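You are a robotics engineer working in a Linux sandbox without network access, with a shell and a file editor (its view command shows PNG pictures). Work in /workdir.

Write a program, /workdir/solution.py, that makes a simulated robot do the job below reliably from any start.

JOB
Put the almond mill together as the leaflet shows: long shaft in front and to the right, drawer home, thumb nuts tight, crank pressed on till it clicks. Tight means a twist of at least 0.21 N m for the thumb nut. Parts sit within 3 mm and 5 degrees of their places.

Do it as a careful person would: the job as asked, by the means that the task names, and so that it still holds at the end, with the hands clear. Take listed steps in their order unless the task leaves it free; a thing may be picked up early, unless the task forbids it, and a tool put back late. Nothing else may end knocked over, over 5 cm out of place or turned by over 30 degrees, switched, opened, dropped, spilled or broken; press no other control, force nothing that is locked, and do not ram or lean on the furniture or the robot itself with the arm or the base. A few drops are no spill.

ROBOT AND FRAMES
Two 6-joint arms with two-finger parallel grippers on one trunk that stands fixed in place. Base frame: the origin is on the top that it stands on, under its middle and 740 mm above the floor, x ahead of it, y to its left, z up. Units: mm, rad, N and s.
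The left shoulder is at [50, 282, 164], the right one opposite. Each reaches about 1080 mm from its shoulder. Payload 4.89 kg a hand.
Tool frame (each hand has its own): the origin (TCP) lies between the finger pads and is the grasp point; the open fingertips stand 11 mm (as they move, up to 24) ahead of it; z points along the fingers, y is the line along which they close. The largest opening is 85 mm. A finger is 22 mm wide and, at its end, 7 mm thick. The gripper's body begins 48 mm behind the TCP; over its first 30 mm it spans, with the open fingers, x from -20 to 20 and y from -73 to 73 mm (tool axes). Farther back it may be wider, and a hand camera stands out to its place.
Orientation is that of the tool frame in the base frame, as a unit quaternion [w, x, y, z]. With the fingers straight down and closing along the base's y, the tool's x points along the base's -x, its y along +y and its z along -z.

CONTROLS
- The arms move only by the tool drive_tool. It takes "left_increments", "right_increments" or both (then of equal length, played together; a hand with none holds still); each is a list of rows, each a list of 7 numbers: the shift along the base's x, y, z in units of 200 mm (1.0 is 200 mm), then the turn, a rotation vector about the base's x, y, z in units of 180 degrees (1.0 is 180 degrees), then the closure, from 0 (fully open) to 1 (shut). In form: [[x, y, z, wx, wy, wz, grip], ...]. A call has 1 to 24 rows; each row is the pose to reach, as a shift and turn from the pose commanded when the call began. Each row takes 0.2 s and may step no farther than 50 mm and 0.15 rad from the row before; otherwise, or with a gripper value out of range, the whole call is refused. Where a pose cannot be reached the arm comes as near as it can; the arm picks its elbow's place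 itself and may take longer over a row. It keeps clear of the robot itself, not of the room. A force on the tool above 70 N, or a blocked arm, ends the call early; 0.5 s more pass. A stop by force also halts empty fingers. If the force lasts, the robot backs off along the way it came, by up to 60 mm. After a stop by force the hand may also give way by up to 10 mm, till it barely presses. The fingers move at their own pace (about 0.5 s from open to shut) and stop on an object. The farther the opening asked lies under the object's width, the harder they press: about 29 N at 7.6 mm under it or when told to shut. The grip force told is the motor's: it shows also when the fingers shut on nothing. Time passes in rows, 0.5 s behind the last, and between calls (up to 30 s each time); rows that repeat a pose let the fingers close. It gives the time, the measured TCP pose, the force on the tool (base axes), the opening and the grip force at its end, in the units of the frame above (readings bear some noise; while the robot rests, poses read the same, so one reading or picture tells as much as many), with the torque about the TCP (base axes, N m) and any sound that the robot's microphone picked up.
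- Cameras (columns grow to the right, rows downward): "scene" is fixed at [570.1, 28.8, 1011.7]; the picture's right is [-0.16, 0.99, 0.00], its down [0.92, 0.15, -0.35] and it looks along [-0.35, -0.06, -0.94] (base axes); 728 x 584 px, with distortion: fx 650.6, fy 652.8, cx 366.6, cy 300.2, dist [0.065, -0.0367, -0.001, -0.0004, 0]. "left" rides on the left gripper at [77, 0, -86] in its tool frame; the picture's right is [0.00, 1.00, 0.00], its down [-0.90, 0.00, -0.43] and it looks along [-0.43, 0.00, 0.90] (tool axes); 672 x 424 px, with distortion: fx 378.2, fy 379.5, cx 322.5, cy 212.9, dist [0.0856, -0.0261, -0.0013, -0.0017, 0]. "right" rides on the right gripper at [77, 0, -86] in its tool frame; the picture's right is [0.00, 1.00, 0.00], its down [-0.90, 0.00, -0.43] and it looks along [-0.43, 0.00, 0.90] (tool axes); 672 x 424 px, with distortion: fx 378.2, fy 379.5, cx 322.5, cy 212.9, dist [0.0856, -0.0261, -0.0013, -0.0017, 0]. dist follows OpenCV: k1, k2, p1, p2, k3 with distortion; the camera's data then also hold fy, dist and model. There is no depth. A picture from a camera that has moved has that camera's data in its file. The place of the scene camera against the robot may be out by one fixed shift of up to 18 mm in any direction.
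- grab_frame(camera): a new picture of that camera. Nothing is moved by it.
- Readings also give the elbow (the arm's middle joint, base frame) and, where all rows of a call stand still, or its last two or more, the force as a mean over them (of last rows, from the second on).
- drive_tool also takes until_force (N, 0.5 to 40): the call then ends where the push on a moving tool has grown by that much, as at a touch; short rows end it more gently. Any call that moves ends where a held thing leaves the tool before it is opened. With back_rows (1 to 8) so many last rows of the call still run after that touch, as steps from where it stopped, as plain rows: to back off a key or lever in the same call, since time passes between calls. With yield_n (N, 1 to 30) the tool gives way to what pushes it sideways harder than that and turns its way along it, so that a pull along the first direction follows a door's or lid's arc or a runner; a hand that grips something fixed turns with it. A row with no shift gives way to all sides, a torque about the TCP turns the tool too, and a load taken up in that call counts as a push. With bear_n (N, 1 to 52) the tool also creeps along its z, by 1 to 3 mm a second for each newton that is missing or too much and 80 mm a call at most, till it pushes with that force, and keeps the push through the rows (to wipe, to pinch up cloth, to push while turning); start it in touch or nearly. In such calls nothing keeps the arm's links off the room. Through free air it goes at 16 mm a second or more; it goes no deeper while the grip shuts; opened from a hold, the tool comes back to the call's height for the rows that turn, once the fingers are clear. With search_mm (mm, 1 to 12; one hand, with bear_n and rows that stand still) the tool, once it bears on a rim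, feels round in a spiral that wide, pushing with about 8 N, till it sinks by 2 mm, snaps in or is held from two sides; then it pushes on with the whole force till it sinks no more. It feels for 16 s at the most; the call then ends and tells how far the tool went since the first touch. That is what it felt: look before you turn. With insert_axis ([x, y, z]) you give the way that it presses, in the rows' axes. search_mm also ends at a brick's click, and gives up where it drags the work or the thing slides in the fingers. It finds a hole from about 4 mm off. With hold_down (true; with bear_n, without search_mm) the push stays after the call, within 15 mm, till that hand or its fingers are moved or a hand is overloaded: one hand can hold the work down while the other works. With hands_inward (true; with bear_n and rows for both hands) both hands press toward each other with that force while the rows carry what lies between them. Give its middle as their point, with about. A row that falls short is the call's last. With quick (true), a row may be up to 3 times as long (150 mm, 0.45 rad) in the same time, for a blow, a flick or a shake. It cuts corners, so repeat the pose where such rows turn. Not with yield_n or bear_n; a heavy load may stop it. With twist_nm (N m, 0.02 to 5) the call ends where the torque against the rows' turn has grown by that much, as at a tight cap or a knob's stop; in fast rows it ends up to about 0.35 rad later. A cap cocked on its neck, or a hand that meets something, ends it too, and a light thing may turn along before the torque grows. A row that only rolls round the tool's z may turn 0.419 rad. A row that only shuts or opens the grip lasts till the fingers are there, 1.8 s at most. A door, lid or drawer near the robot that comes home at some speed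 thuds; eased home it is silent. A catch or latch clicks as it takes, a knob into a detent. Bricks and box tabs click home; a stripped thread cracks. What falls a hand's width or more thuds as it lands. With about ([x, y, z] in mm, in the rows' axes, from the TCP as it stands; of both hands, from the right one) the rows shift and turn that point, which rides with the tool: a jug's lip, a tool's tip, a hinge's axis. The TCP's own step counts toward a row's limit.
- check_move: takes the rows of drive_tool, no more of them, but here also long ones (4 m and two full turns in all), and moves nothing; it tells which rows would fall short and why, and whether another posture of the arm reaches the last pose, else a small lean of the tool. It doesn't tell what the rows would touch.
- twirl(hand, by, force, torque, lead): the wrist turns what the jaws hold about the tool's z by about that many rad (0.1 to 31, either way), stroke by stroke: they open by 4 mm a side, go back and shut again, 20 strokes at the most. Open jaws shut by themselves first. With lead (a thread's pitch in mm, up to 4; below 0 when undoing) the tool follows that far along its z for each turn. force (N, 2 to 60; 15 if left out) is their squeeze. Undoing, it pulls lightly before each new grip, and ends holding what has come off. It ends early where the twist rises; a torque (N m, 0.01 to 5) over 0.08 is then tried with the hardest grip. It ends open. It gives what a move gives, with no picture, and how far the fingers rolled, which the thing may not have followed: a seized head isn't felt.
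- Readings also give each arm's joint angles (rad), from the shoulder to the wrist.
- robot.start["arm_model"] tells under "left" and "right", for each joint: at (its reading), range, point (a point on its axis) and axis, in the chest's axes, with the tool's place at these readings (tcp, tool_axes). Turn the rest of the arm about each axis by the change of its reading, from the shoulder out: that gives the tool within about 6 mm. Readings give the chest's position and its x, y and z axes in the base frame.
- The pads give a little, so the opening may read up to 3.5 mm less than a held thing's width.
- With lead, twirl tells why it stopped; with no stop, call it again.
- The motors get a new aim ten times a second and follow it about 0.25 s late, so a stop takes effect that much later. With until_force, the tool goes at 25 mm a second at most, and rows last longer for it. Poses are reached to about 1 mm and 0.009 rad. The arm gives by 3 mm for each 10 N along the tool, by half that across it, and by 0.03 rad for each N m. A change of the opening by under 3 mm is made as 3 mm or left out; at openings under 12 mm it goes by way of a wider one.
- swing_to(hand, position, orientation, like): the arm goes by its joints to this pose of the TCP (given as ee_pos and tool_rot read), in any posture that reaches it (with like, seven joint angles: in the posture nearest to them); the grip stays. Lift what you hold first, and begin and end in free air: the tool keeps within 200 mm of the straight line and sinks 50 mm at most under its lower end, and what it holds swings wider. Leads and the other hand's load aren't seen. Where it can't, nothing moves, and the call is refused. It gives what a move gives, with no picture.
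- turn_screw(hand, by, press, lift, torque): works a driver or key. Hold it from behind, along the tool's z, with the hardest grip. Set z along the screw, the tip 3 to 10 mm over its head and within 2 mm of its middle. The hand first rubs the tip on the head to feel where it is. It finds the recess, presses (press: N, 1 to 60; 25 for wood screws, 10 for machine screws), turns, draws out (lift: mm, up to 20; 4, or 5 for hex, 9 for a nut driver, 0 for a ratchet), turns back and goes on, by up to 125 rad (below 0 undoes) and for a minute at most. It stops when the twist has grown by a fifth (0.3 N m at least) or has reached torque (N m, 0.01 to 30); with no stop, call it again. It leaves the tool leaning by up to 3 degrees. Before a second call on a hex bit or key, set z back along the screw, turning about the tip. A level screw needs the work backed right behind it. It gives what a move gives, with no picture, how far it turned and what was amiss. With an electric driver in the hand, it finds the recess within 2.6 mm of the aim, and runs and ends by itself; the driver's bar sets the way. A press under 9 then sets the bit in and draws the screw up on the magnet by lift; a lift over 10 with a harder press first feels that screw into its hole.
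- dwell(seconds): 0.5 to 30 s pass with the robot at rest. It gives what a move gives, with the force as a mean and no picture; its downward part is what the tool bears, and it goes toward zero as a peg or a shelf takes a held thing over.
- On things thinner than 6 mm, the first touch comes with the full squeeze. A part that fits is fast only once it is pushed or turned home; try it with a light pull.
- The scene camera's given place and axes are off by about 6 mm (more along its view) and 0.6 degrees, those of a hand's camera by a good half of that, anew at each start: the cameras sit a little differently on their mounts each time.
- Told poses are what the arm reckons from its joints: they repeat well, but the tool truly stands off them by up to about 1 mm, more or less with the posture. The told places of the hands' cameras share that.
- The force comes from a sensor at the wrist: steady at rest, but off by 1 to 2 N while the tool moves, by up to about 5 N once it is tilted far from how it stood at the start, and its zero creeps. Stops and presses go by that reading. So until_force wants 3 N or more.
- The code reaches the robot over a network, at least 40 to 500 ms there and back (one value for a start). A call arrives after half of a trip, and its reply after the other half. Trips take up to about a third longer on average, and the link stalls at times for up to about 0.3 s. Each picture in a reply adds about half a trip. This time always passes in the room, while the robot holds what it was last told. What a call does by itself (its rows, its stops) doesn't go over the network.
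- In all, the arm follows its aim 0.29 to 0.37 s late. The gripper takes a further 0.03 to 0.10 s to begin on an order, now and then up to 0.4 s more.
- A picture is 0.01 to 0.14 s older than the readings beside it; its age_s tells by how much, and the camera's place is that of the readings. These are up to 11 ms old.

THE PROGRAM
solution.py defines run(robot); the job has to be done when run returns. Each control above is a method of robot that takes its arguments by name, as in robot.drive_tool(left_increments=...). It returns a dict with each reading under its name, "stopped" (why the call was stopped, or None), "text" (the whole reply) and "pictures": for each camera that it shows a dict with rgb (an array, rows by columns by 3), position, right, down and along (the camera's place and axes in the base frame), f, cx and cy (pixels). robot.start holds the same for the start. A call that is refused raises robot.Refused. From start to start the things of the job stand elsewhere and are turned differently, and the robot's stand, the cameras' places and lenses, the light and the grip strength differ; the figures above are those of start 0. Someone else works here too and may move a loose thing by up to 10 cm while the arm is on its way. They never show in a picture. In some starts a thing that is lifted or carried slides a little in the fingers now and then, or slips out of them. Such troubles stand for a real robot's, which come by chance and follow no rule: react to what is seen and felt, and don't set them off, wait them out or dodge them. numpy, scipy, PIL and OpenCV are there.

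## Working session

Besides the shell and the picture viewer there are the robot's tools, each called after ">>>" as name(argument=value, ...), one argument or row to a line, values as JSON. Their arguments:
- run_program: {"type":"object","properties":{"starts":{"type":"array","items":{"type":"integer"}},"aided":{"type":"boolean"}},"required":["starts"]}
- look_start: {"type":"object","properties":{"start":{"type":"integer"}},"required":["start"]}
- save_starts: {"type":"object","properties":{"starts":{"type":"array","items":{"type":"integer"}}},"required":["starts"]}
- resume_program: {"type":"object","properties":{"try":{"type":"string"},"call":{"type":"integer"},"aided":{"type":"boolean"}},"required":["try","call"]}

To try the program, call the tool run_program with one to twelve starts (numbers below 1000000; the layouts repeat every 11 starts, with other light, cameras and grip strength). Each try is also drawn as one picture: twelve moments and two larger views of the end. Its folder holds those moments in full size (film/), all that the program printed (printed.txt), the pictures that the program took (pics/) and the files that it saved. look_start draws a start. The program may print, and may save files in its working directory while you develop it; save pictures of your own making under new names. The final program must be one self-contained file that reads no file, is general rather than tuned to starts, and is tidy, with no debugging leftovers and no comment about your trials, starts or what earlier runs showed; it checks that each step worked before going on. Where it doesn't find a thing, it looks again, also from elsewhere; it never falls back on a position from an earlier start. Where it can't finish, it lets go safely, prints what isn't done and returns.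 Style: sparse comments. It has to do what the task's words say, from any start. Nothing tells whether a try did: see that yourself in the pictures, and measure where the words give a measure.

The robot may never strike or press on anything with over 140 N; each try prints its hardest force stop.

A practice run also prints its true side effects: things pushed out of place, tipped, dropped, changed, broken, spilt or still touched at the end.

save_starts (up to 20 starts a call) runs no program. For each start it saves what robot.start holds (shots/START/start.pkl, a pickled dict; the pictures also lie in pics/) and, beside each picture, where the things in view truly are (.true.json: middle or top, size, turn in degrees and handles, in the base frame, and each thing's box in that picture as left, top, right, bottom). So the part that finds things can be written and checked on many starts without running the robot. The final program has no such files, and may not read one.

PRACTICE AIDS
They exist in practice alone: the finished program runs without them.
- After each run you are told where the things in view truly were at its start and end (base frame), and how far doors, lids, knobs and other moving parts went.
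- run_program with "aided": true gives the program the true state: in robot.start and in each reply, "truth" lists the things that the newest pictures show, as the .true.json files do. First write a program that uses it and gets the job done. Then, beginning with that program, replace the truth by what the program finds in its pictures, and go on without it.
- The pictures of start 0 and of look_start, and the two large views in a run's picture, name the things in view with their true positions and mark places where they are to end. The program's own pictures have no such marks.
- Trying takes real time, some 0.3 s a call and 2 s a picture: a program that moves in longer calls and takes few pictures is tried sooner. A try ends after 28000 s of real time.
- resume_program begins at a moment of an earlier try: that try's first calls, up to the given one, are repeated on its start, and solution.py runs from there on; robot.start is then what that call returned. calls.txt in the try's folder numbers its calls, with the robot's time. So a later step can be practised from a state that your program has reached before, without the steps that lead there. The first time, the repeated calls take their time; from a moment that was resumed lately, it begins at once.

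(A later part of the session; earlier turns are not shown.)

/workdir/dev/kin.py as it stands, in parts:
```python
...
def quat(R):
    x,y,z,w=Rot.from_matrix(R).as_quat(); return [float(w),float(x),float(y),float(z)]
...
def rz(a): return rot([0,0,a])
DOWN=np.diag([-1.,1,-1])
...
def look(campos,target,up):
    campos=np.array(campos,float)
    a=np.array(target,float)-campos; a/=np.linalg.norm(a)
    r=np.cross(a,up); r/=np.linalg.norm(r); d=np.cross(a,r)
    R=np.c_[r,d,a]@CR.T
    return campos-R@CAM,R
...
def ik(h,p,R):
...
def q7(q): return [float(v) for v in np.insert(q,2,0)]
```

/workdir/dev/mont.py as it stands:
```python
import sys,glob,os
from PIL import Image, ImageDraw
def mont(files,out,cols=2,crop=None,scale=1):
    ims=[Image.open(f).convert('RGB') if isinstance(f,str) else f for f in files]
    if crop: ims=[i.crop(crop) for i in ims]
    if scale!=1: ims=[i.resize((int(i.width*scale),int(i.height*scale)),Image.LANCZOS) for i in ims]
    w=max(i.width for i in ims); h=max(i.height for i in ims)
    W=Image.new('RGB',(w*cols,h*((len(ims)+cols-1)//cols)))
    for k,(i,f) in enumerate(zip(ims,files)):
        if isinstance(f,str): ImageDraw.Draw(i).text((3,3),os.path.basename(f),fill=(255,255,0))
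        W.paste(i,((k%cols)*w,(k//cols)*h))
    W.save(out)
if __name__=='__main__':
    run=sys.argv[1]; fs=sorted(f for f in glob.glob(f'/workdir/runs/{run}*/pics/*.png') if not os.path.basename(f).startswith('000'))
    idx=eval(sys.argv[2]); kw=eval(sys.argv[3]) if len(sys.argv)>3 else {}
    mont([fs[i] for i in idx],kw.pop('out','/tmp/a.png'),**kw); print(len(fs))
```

View /tmp/a.png

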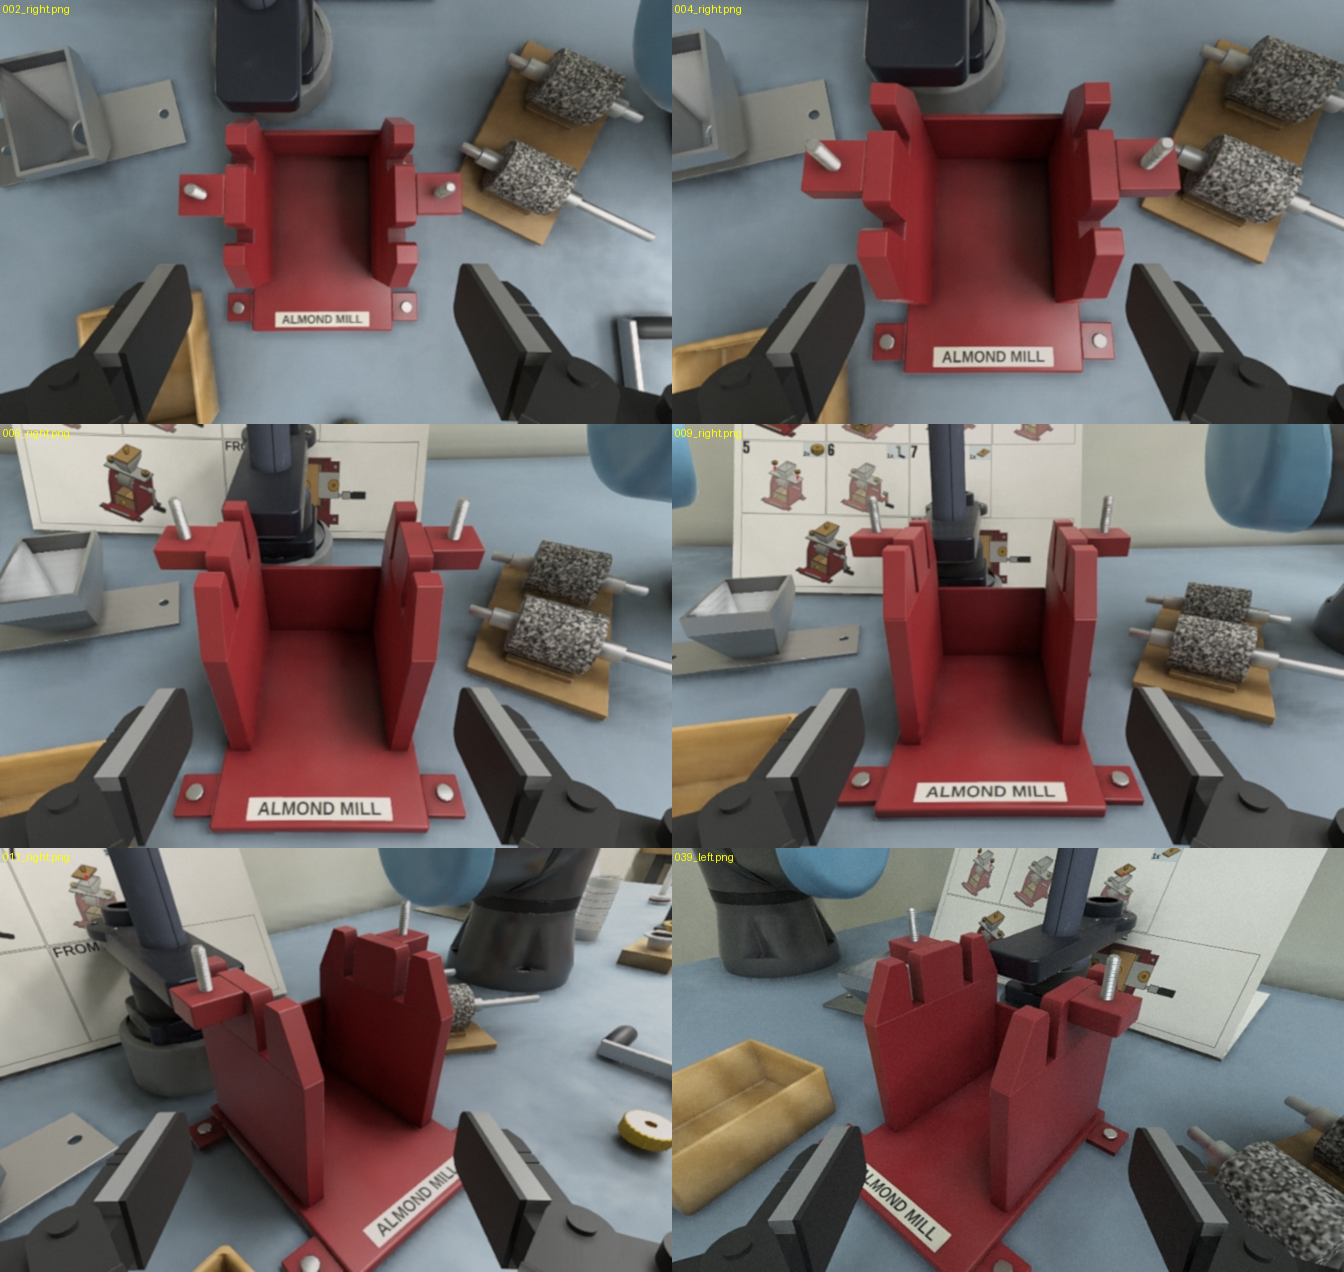

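View /tmp/b.png

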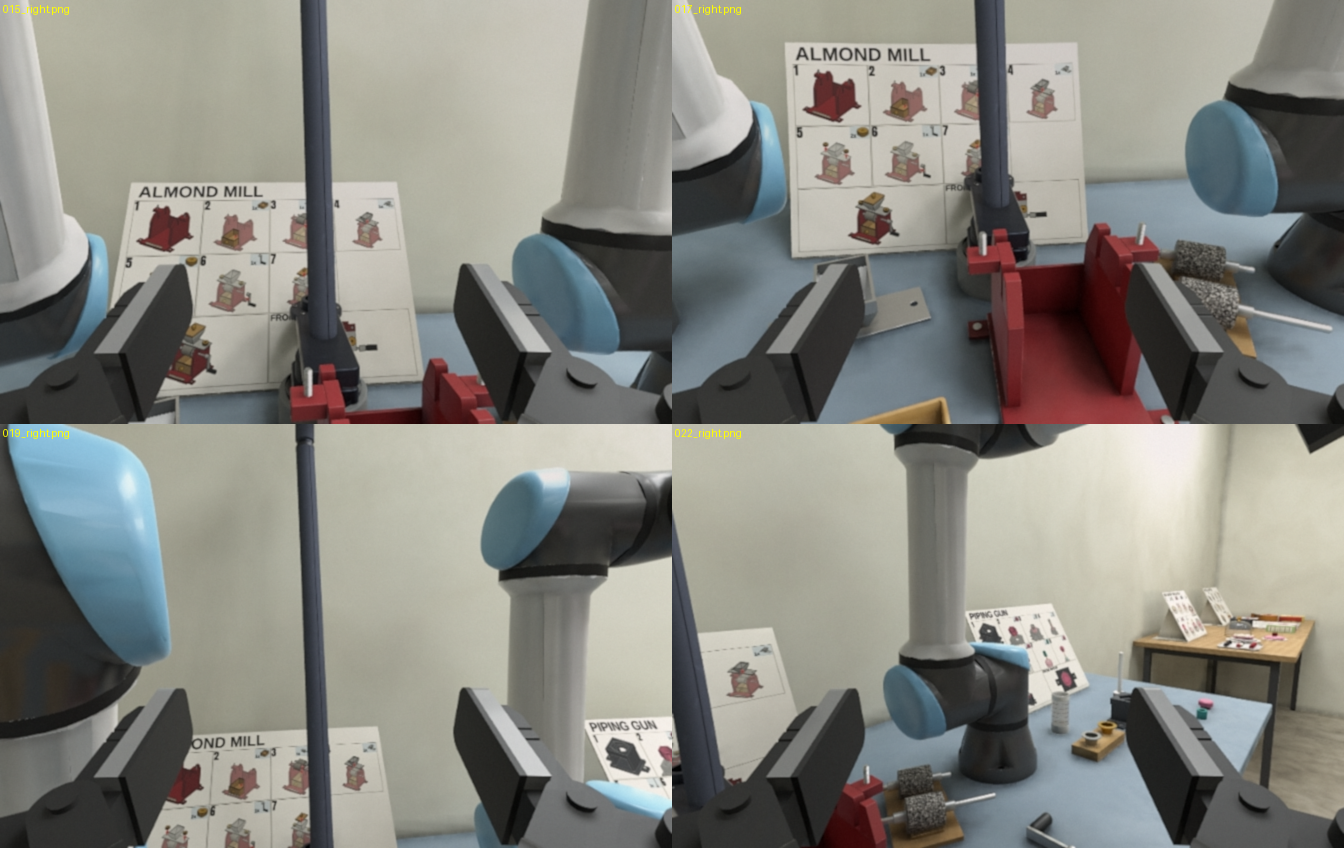

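```bash
cd /workdir; python3 dev/mont.py 004 '[9,10,11,12,13,14]' "dict(crop=(212,100,432,300),scale=2,cols=3)"; python3 dev/mont.py 004 '[17,18,20,21,22,23,24,25,26]' "dict(out='/tmp/b.png',crop=(212,130,452,290),scale=2,cols=3)"
```

```text
29
29
```

View /tmp/a.png

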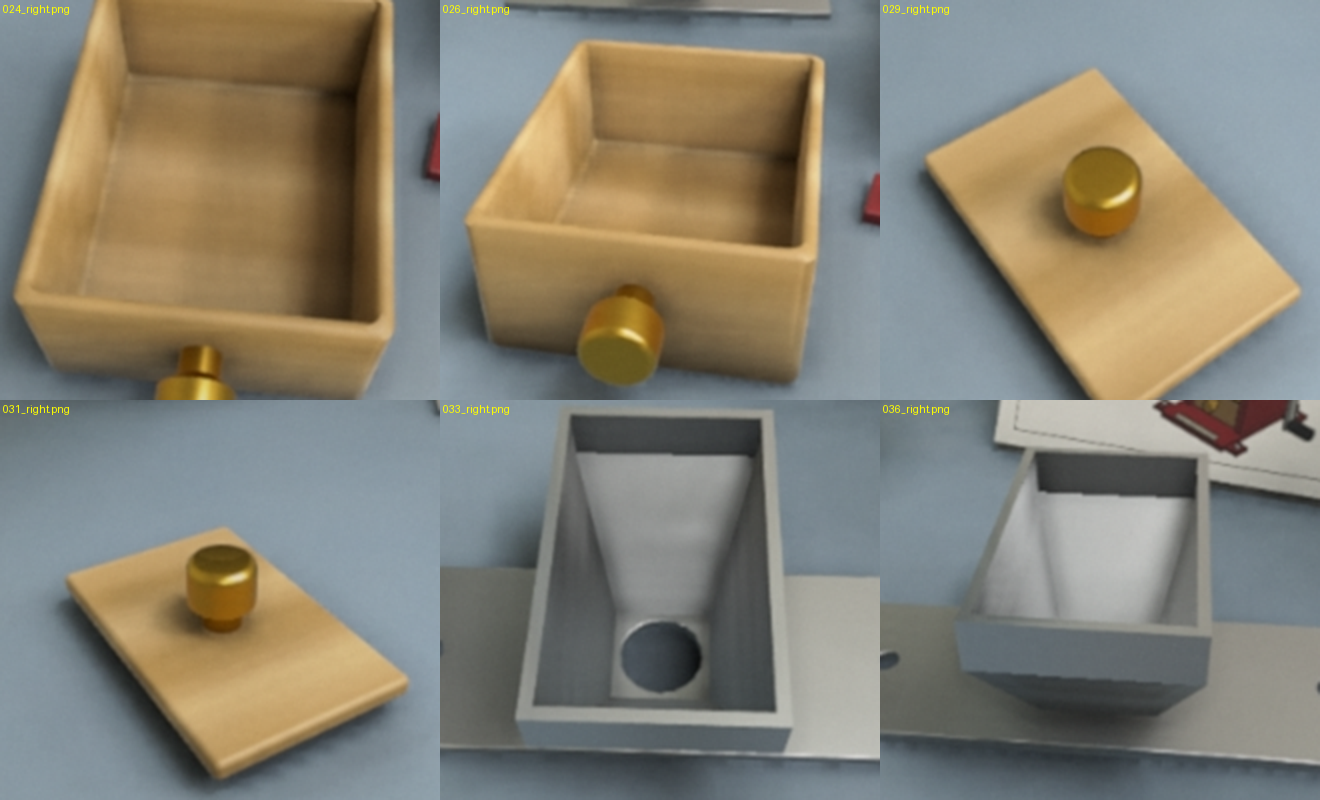

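View /tmp/b.png

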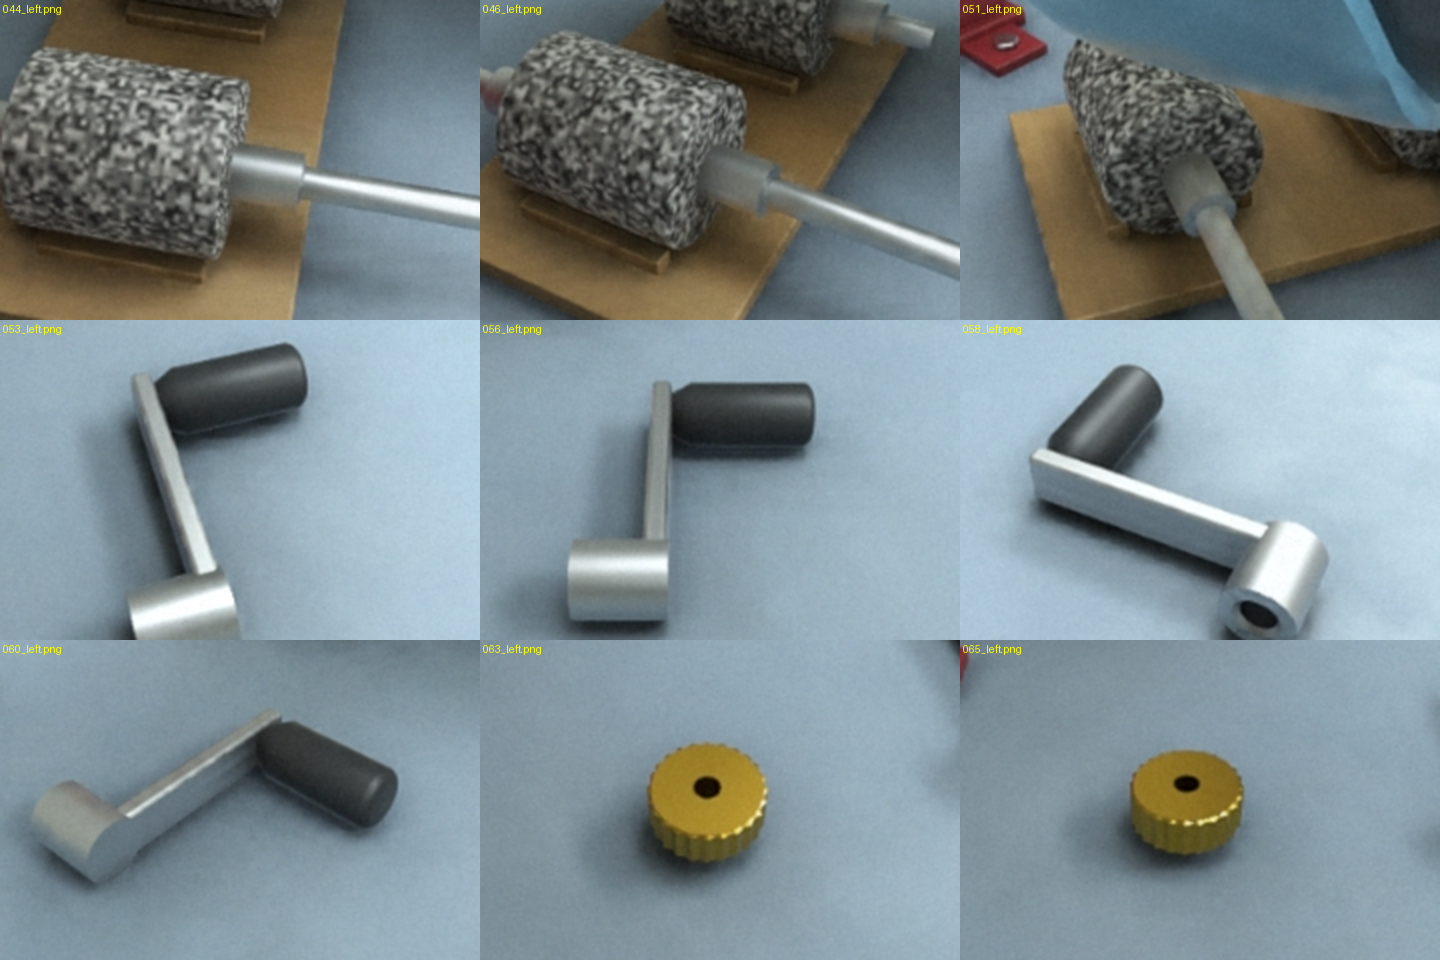

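```bash
cd /workdir; cat > dev/util.py <<'EOF'
import numpy as np, json, glob, cv2
from PIL import Image
def load(path):
    c=json.load(open(path.replace('.png','.json')))
    for k in ('position','right','down','along','dist'): c[k]=np.array(c[k],float)
    c['rgb']=np.array(Image.open(path).convert('RGB')); return c
def pic(run,n):
    return load(glob.glob(f'/workdir/runs/{run:03d}_*/pics/{n:03d}_*.png')[0])
def ray(c,uv):
    K=np.array([[c['f'],0,c['cx']],[0,c['fy'],c['cy']],[0,0,1]])
    x,y=cv2.undistortPoints(np.array([[uv]],float),K,c['dist'])[0,0]
    d=x*c['right']+y*c['down']+c['along']; return c['position'],d/np.linalg.norm(d)
def tri(obs):
    A=np.zeros((3,3));b=np.zeros(3);rs=[ray(c,uv) for c,uv in obs]
    for o,d in rs:
        M=np.eye(3)-np.outer(d,d);A+=M;b+=M@o
    p=np.linalg.solve(A,b); return p,max(np.linalg.norm(np.cross(p-o,d)) for o,d in rs)
def onz(c,uv,z):
    o,d=ray(c,uv); return o+d*(z-o[2])/d[2]
EOF
cat > /tmp/t.py <<'EOF'
import sys; sys.path.insert(0,'/workdir/dev')
from util import *
from kin import *
np.set_printoptions(precision=1,suppress=True)
off={2:(0,0),4:(672,0),6:(0,424),9:(672,424),11:(0,848),39:(672,848)}
P={n:pic(4,n) for n in off}
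def T(d): return tri([(P[n],(uv[0]-off[n][0],uv[1]-off[n][1])) for n,uv in d.items()])
pts={'studL':{4:(814,146),6:(173,499),9:(873,498),11:(198,947)},'studR':{4:(1167,145),6:(461,500),9:(1109,497),11:(405,902)},
'studLb':{4:(833,163),6:(183,536),9:(877,531),11:(206,989)},'studRb':{4:(1149,163),6:(454,537),9:(1105,531),11:(402,934)},
'boltL':{2:(238,307),4:(887,341),6:(195,792),9:(861,779)},'boltR':{2:(406,307),4:(1100,341),6:(445,792),9:(1120,779)},
'plateFL':{4:(905,370),6:(210,827),9:(877,811)},'plateFR':{4:(1083,370),6:(429,827),9:(1105,811)},
'wallRfi_b':{4:(1057,301),6:(390,750),9:(1063,744),11:(416,1124)},'wallRfo_b':{6:(408,750),9:(1081,744),11:(431,1127)},
'wallLfi_b':{4:(930,303),6:(251,749),9:(920,743),11:(323,1199)},'wallLfo_b':{6:(232,749),9:(901,743),11:(309,1209)},
'shoulderRi':{6:(412,661),9:(1072,620),11:(431,1002)},'topRfi':{4:(1093,253),6:(417,586),9:(1072,549),11:(422,959)},'topRfo':{4:(1123,253),6:(443,586),9:(1097,549),11:(441,958)},
'earRfo':{4:(1180,190),6:(484,549),9:(1131,538)},'earRfo_b':{6:(479,569),9:(1129,555)},'earRbo':{4:(1175,141),6:(472,527)},
'backTopL':{4:(925,116),6:(262,568),9:(939,589)},'backBotL':{4:(940,159),6:(268,631),9:(944,655)},
'topRbo':{4:(1109,84),6:(416,502),9:(1072,521),11:(352,927)},
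'tabLf':{4:(872,359),6:(175,815)},'tabLb':{4:(876,323),6:(184,774)},'labelL':{4:(933,366),6:(246,820),9:(913,802)},'labelRb':{4:(1053,347),6:(391,798),9:(1066,783)},
}
R={k:T(v) for k,v in pts.items()}
c=(R['studL'][0]+R['studR'][0])/2; c[2]=0; ex=R['studR'][0]-R['studL'][0]; a=np.arctan2(ex[1],ex[0]); print(c,np.degrees(a))
for k,(p,e) in R.items(): print(k,rz(-a)@(p-c),round(e,1))
EOF
python3 /tmp/t.py; python3 dev/mont.py 004 '[4,15]' "dict(crop=(140,40,500,400),scale=2,cols=2)"
```

```text
[133.3  39.8   0. ] 89.80686950280624
studL [-66.7   0.  146.9] 1.1
studR [ 66.7  -0.  147.8] 1.0
studLb [-67.2   0.4 128.2] 1.3
studRb [ 67.9   0.6 128.8] 1.2
boltL [-71.1 -76.9   7.7] 1.1
boltR [ 73.2 -76.6   8.2] 0.5
plateFL [-58.3 -95.1   5.3] 0.7
plateFR [ 60.9 -94.8   5.5] 0.4
wallRfi_b [ 45.2 -51.8  11.7] 2.1
wallRfo_b [ 55.4 -55.   11.9] 2.9
wallLfi_b [-42.3 -53.6  11.6] 2.2
wallLfo_b [-53.3 -56.4  15.1] 1.5
shoulderRi [ 43.2 -51.8  99.7] 7.8
topRfi [ 42.3 -37.4 128. ] 1.2
topRfo [ 54.4 -38.4 127.7] 2.5
earRfo [ 79.8 -10.1 127.6] 0.9
earRfo_b [ 80.2 -11.9 118.1] 0.5
earRbo [ 79.7  12.  127.4] 0.1
backTopL [-41.5  55.6  71.5] 1.0
backBotL [-41.5  53.3  11.6] 2.0
topRbo [ 54.9  36.9 128.6] 3.0
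tabLf [-80.5 -88.1   3.4] 0.0
tabLb [-80.6 -65.3   4.9] 0.9
labelL [-39.4 -92.6   8.3] 0.7
labelRb [ 41.8 -80.8   9. ] 0.8
29
```

View /tmp/a.png

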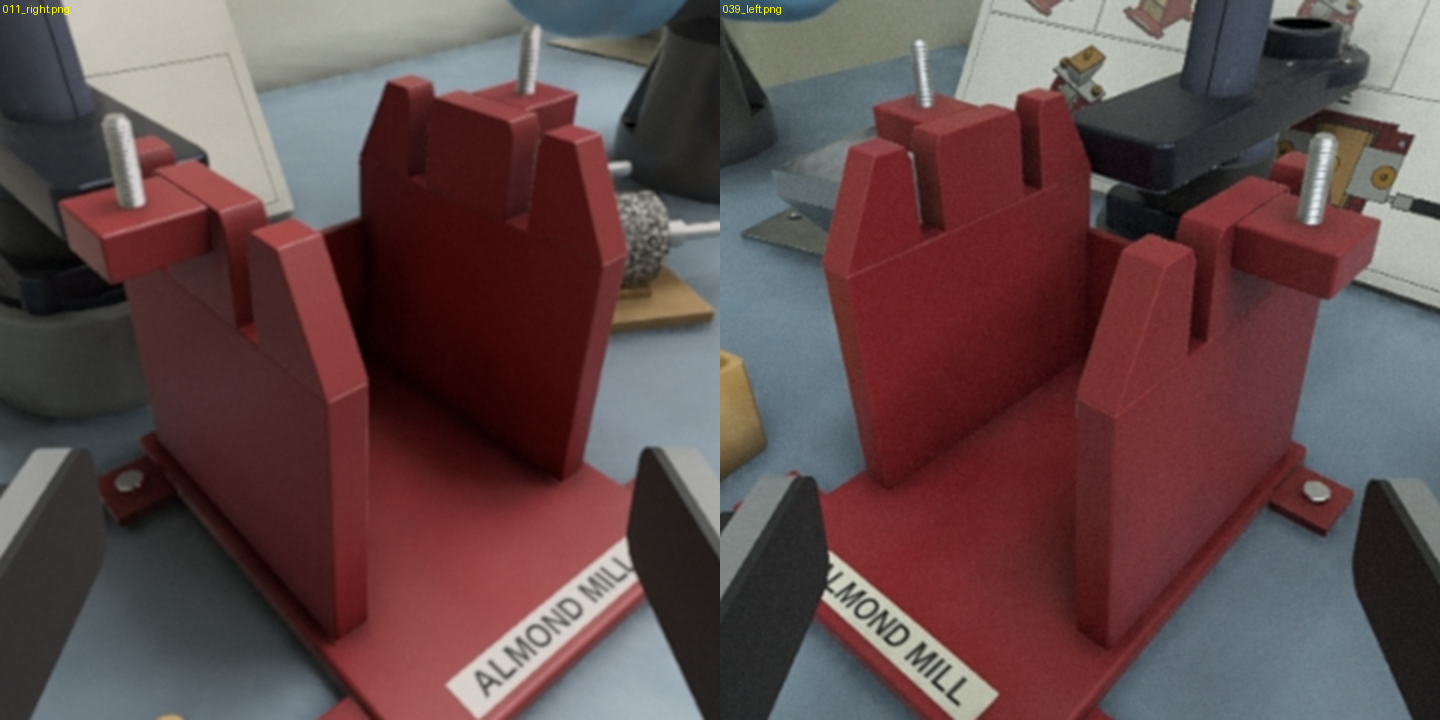

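```bash
cd /workdir; cat > solution.py <<'EOF'
import sys; sys.path.insert(0,'/workdir/dev')
from kin import *
def run(robot):
    def go(h,p,R):
        sols=[q for q in ik(h,p,R)]
        try:
            kw={}
            if sols:
                q=max(sols,key=lambda q:(q[4]>0)*10+q[1]); kw['like']=q7(q)
            r=robot.swing_to(hand=h,position=[float(v) for v in p],orientation=quat(R),**kw)
            print('ok',r['stopped'],np.round(p),r[h+'_joint angles']); return True
        except robot.Refused as e:
            print('refused',np.round(p),e); return False
    def shot(h,c,t,up):
        p,R=look(c,t,up)
        if go(h,p,R): robot.grab_frame(camera=h)
    def grip(g):
        r=robot.drive_tool(left_increments=[[0,0,0,0,0,0,g]]); print(g,r['left_gripper_width'],r['left_ee_pos'],r['left_tool_rot'])
    go('left',np.array([500,150,300.]),DOWN)
    shot('right',[500,-130,385],[500,150,380],[0,0,1])
    go('left',np.array([500,150,300.]),rz(np.pi/2)@DOWN)
    robot.grab_frame(camera='right')
    for g in (0.3,0.6,1.0):
        grip(g); robot.grab_frame(camera='right'); robot.grab_frame(camera='left')
    grip(0)
    go('left',np.array([500,150,300.]),rz(-np.pi/2)@DOWN)
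    robot.grab_frame(camera='right')
    go('left',np.array([520,350,380.]),DOWN)
    shot('right',[300,-200,330],[0,0,150],[0,0,1])
    shot('right',[300,-200,430],[0,0,400],[0,0,1])
    shot('right',[400,-150,530],[0,0,700],[0,0,1])
    shot('right',[280,-150,250],[0,0,50],[0,0,1])
    go('right',np.array([520,-350,380.]),DOWN)
    shot('left',[300,200,330],[0,0,150],[0,0,1])
    shot('left',[300,200,430],[0,0,400],[0,0,1])
    shot('left',[400,150,530],[0,0,700],[0,0,1])
    M=np.array([133,40,60.])
    for yaw in (-1.2,-0.6,0,0.6,1.2,1.8):
        R=rz(yaw)@DOWN
        if go('left',np.array([200,40,230.])-R[:,0]*20,R): robot.grab_frame(camera='left')
EOF
cat > dev/shape.py <<'EOF'
import numpy as np, cv2
from itertools import combinations
from scipy.spatial import ConvexHull
from scipy.spatial.transform import Rotation as Rot
def unit(v): return v/np.linalg.norm(v,axis=-1,keepdims=True)
def rot(v): return Rot.from_rotvec(v).as_matrix()
def pose(p=(0,0,0),R=np.eye(3)):
    T=np.eye(4); T[:3,:3]=R; T[:3,3]=p; return T
def inv(T): return pose(-T[:3,:3].T@T[:3,3],T[:3,:3].T)
def apply(T,P): return P@T[:3,:3].T+T[:3,3]
def flat(x,y,yaw,z=0): return pose((x,y,z),rot([0,0,yaw]))
def across(t):
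    a=unit(np.cross(t,np.eye(3)[np.argmin(np.abs(t),axis=-1)])); return a,np.cross(t,a)

class Hull:
    def __init__(s,stuff,pts):
        s.stuff=stuff; s.pts=np.array(pts,float)
        eq=ConvexHull(s.pts).equations
        s.planes=eq[np.sort(np.unique(eq.round(5)+0.0,axis=0,return_index=True)[1])]
    def dist(s,P): return (P@s.planes[:,:3].T+s.planes[:,3]).max(-1)
    def edges(s,step):
        on=np.abs(s.pts@s.planes[:,:3].T+s.planes[:,3])<1e-4
        for i,j in combinations(range(len(s.pts)),2):
            if (on[i]&on[j]).sum()>1:
                d=s.pts[j]-s.pts[i]; n=int(np.linalg.norm(d)/step+0.437)
                if n: yield s.pts[i]+np.outer((np.arange(n)+.5)/n,d),np.tile(unit(d),(n,1))
class Rod:
    def __init__(s,stuff,a,b,r,rims=(0,1)):
        s.stuff=stuff; s.a,s.b,s.r,s.rims=np.array(a,float),np.array(b,float),r,rims
        s.t=unit(s.b-s.a); s.len=np.linalg.norm(s.b-s.a)
        n=ring(s.t,24)[0]
        s.planes=np.r_[np.c_[n,-n@s.a-r*0.992],[[*s.t,-s.t@s.b],[*-s.t,s.t@s.a]]]
        s.pts=np.r_[s.a+r*n[::2],s.b+r*n[::2]]
    def dist(s,P):
        h=(P-s.a)@s.t
        return np.maximum(np.linalg.norm(P-s.a-h[...,None]*s.t,axis=-1)-s.r,np.maximum(-h,h-s.len))
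    def edges(s,step):
        n,t=ring(s.t,max(12,int(2*np.pi*s.r/step+0.437)))
        for k in s.rims: yield (s.a,s.b)[k]+s.r*n,t
def ring(axis,n):
    u,v=across(axis); a=np.arange(n)[:,None]*2*np.pi/n
    return np.cos(a)*u+np.sin(a)*v,np.cos(a)*v-np.sin(a)*u
def box(stuff,xs,ys,zs): return Hull(stuff,[(x,y,z) for x in xs for y in ys for z in zs])
def slab(stuff,xs,yz): return Hull(stuff,[(x,y,z) for x in xs for y,z in yz])

class Shape:
    def __init__(s,solids,holes=(),step=4.0,keep=None):
        s.solids,s.step=solids,step
        e=[x for o in solids for x in o.edges(step)]
        P,T=np.concatenate([a for a,_ in e]),np.concatenate([b for _,b in e])
        if keep is None:
            u,v=across(T); a=(np.arange(24)[:,None,None]+.37)*np.pi/12
            full=(s.dist(P+0.4*(np.cos(a)*u+np.sin(a)*v))<0).sum(0)
            keep=(np.abs(full-12)>1)&(full<22)
        s.keep=keep; P,T=P[keep],T[keep]
        for c,ax,r in holes:
            n,t=ring(np.array(ax,float),14); P,T=np.r_[P,c+r*n],np.r_[T,t]
        s.P,s.T=P,T
    def dist(s,P): return np.min([o.dist(P) for o in s.solids],axis=0)
    def outline(s,eye):
        P,T=[s.P],[s.T]
        for o in s.solids:
            if isinstance(o,Rod):
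                w=eye-o.a; w=w-(w@o.t)*o.t; c=min(o.r/np.linalg.norm(w),1); w=unit(w)
                n=max(2,int(o.len/s.step*1.5+0.437)); along=o.a+np.outer((np.arange(n)+1)/(n+1),o.b-o.a)
                for k in (-1,1):
                    P.append(along+o.r*(c*w+k*np.sqrt(1-c*c)*np.cross(o.t,w))); T.append(np.tile(o.t,(n,1)))
        return np.concatenate(P),np.concatenate(T)
    def hides(s,eye,P,slack=0.25):
        hid=np.zeros(len(P),bool)
        for o in s.solids:
            e=o.planes[:,:3]@eye+o.planes[:,3]+slack; d=(P-eye)@o.planes[:,:3].T
            with np.errstate(divide='ignore',invalid='ignore'): t=-e/d
            lo=np.where(d<0,t,0).max(1); hi=np.where(d>=0,t,1).min(1)
            hid|=np.maximum(lo,0)<np.minimum(hi,1)
        return hid

class View:
    def __init__(s,pic):
        s.rgb=np.asarray(pic['rgb']); s.f=np.array([pic['f'],pic.get('fy',pic['f'])]); s.c=np.array([pic['cx'],pic['cy']])
        s.k=np.array(pic.get('dist',np.zeros(5)),float)
        s.told=pose(pic['position'],Rot.from_matrix(np.c_[pic['right'],pic['down'],pic['along']]).as_matrix())
        g=np.log(cv2.GaussianBlur(s.rgb.astype(np.float32),(0,0),0.7)+20)
        s.feat=np.dstack([g.mean(2),2*(g[...,0]-g[...,2]),2*(g[...,0]-g[...,1])])
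    def pixel(s,C):
        z=np.maximum(C[...,2],1); x,y=np.clip(C[...,0]/z,-1.5,1.5),np.clip(C[...,1]/z,-1.5,1.5); r=np.minimum(x*x+y*y,2)
        k1,k2,p1,p2,k3=s.k; d=1+r*(k1+r*(k2+r*k3))
        return np.stack([x*d+2*p1*x*y+p2*(r+2*x*x),y*d+p1*(r+2*y*y)+2*p2*x*y],-1)*s.f+s.c
    def inside(s,uv,m=3):
        h,w=s.rgb.shape[:2]; return (uv[...,0]>m)&(uv[...,0]<w-1-m)&(uv[...,1]>m)&(uv[...,1]<h-1-m)
    def edge_near(s,uv,t,reach):
        n=np.c_[-t[:,1],t[:,0]]; d=np.arange(-reach-1,reach+1.01,0.5)
        prof=0
        for k in (-1.5,0,1.5):
            q=(uv[:,None]+d[None,:,None]*n[:,None]+k*t[:,None]).astype(np.float32)
            prof=prof+cv2.remap(s.feat,q[...,0],q[...,1],cv2.INTER_CUBIC,borderMode=cv2.BORDER_REPLICATE)/3
        g=np.linalg.norm(prof[:,2:]-prof[:,:-2],axis=2); d=d[1:-1]
        a,b,c=g[:,:-2],g[:,1:-1],g[:,2:]
        peak=(b>=a)&(b>c)
        i=np.argmax(peak*np.sqrt(b)*np.exp(-(d[1:-1]/reach)**2),1); r=np.arange(len(uv))
        a,b,c=a[r,i],b[r,i],c[r,i]
        off=d[i+1]+0.25*(a-c)/np.minimum(a-2*b+c,-1e-6)
        return n,np.where(peak[r,i],off,0),peak[r,i]*b
def nudge(v): return pose(v[:3],rot(v[3:6]))
EOF
```

```text
(no output)
```

>>> run_program(
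  starts=[0],
)

```text
start 0: the program ran to its end; ended at 48 s after 44 calls; force stops 0; side effects: none; picture: runs/005_start0/film.png
truly, at the start (base frame, mm): flour drawer middle [267.0, -94.0, 21.0], turned 100.0 degrees; short shaft roller middle [34.0, 247.0, 30.0], turned 153.0 degrees; long shaft roller middle [119.0, 228.0, 30.0], turned 167.0 degrees; mill hopper middle [61.0, -168.0, 28.0], turned 105.0 degrees; hopper lid middle [314.0, -273.0, 17.0], turned 142.0 degrees; thumb nut middle [320.0, 62.0, 9.0], turned 126.0 degrees; thumb nut middle [285.0, 195.0, 9.0], turned 103.0 degrees; mill crank middle [259.0, 302.0, 9.0], turned -179.0 degrees
truly, at the end (base frame, mm): flour drawer middle [267.0, -94.0, 21.0], turned 100.0 degrees; short shaft roller middle [34.0, 247.0, 30.0], turned 153.0 degrees; long shaft roller middle [119.0, 228.0, 30.0], turned 167.0 degrees; mill hopper middle [61.0, -168.0, 28.0], turned 105.0 degrees; hopper lid middle [314.0, -273.0, 17.0], turned 142.0 degrees; thumb nut middle [320.0, 62.0, 9.0], turned 126.0 degrees; thumb nut middle [285.0, 195.0, 9.0], turned 103.0 degrees; mill crank middle [259.0, 302.0, 9.0], turned -179.0 degrees; roller rest middle [71.0, 227.0, 7.0], turned 62.0 degrees; leaflet middle [-166.0, -61.0, 133.0], turned 88.0 degrees
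ok None [500. 150. 300.] [0.291, 0.021, 0.0, 1.669, 1.691, 1.574, 0.291]
refused [500. -20. 351.] it found no way there; nothing moved
ok None [500. 150. 300.] [0.288, 0.023, 0.0, 1.669, 1.689, 1.571, 1.861]
0.3 59.3 [500.0, 149.7, 300.0] [0.0, 0.707, -0.707, 0.0]
0.6 34.3 [500.0, 149.7, 300.0] [0.0, 0.707, -0.707, 0.0]
1.0 0.0 [500.0, 149.7, 300.0] [0.0, 0.707, -0.707, 0.0]
0 85.0 [500.0, 149.7, 300.0] [0.0, 0.707, -0.707, 0.0]
ok None [500. 150. 300.] [0.288, 0.023, 0.0, 1.669, 1.689, 1.567, -1.281]
ok None [520. 350. 380.] [-0.141, -0.106, 0.0, 1.587, 1.482, 1.569, -0.14]
ok None [ 230. -153.  251.] [-0.002, 0.12, 0.0, 2.077, 0.651, 0.988, 0.014]
ok None [ 210. -140.  388.] [0.058, 0.115, 0.0, 1.97, 0.073, 0.97, -0.26]
ok None [ 292. -110.  541.] [0.284, 0.374, 0.0, 1.553, -0.574, 1.152, -0.506]
ok None [ 213. -114.  163.] [0.154, 0.255, 0.0, 2.131, 0.958, 0.93, 0.087]
ok None [ 520. -350.  380.] [-0.145, -0.108, 0.0, 1.588, 1.48, 1.566, -0.143]
ok None [230. 153. 251.] [-0.003, 0.117, 0.0, 2.077, 0.651, 0.986, 0.014]
ok None [210. 140. 388.] [0.059, 0.115, 0.0, 1.97, 0.073, 0.97, -0.262]
ok None [292. 110. 541.] [0.284, 0.374, 0.0, 1.553, -0.574, 1.152, -0.504]
ok None [207.  21. 230.] [0.895, -0.173, 0.0, 2.028, 1.855, 1.569, -0.307]
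ok None [217.  29. 230.] [0.864, -0.182, 0.0, 2.037, 1.855, 1.567, 0.265]
ok None [220.  40. 230.] [0.84, -0.206, 0.0, 2.054, 1.847, 1.571, 0.841]
ok None [217.  51. 230.] [0.827, -0.239, 0.0, 2.08, 1.843, 1.567, 1.428]
ok None [207.  59. 230.] [0.833, -0.269, 0.0, 2.103, 1.838, 1.569, 2.03]
ok None [195.  59. 230.] [0.855, -0.284, 0.0, 2.114, 1.833, 1.571, 2.655]
```

```bash
cd /workdir; ls runs/005_start0/pics/*.png | xargs -n1 basename | tr '\n' ' '; python3 dev/mont.py 005 '[0,5,6,8,9,10]'
```

```text
000_left.png 000_right.png 000_scene.png 004_right.png 007_right.png 008_left.png 010_right.png 011_left.png 013_right.png 014_left.png 018_right.png 022_right.png 024_right.png 027_right.png 029_right.png 033_left.png 035_left.png 037_left.png 040_left.png 042_left.png 044_left.png 047_left.png 049_left.png 051_left.png 21
```

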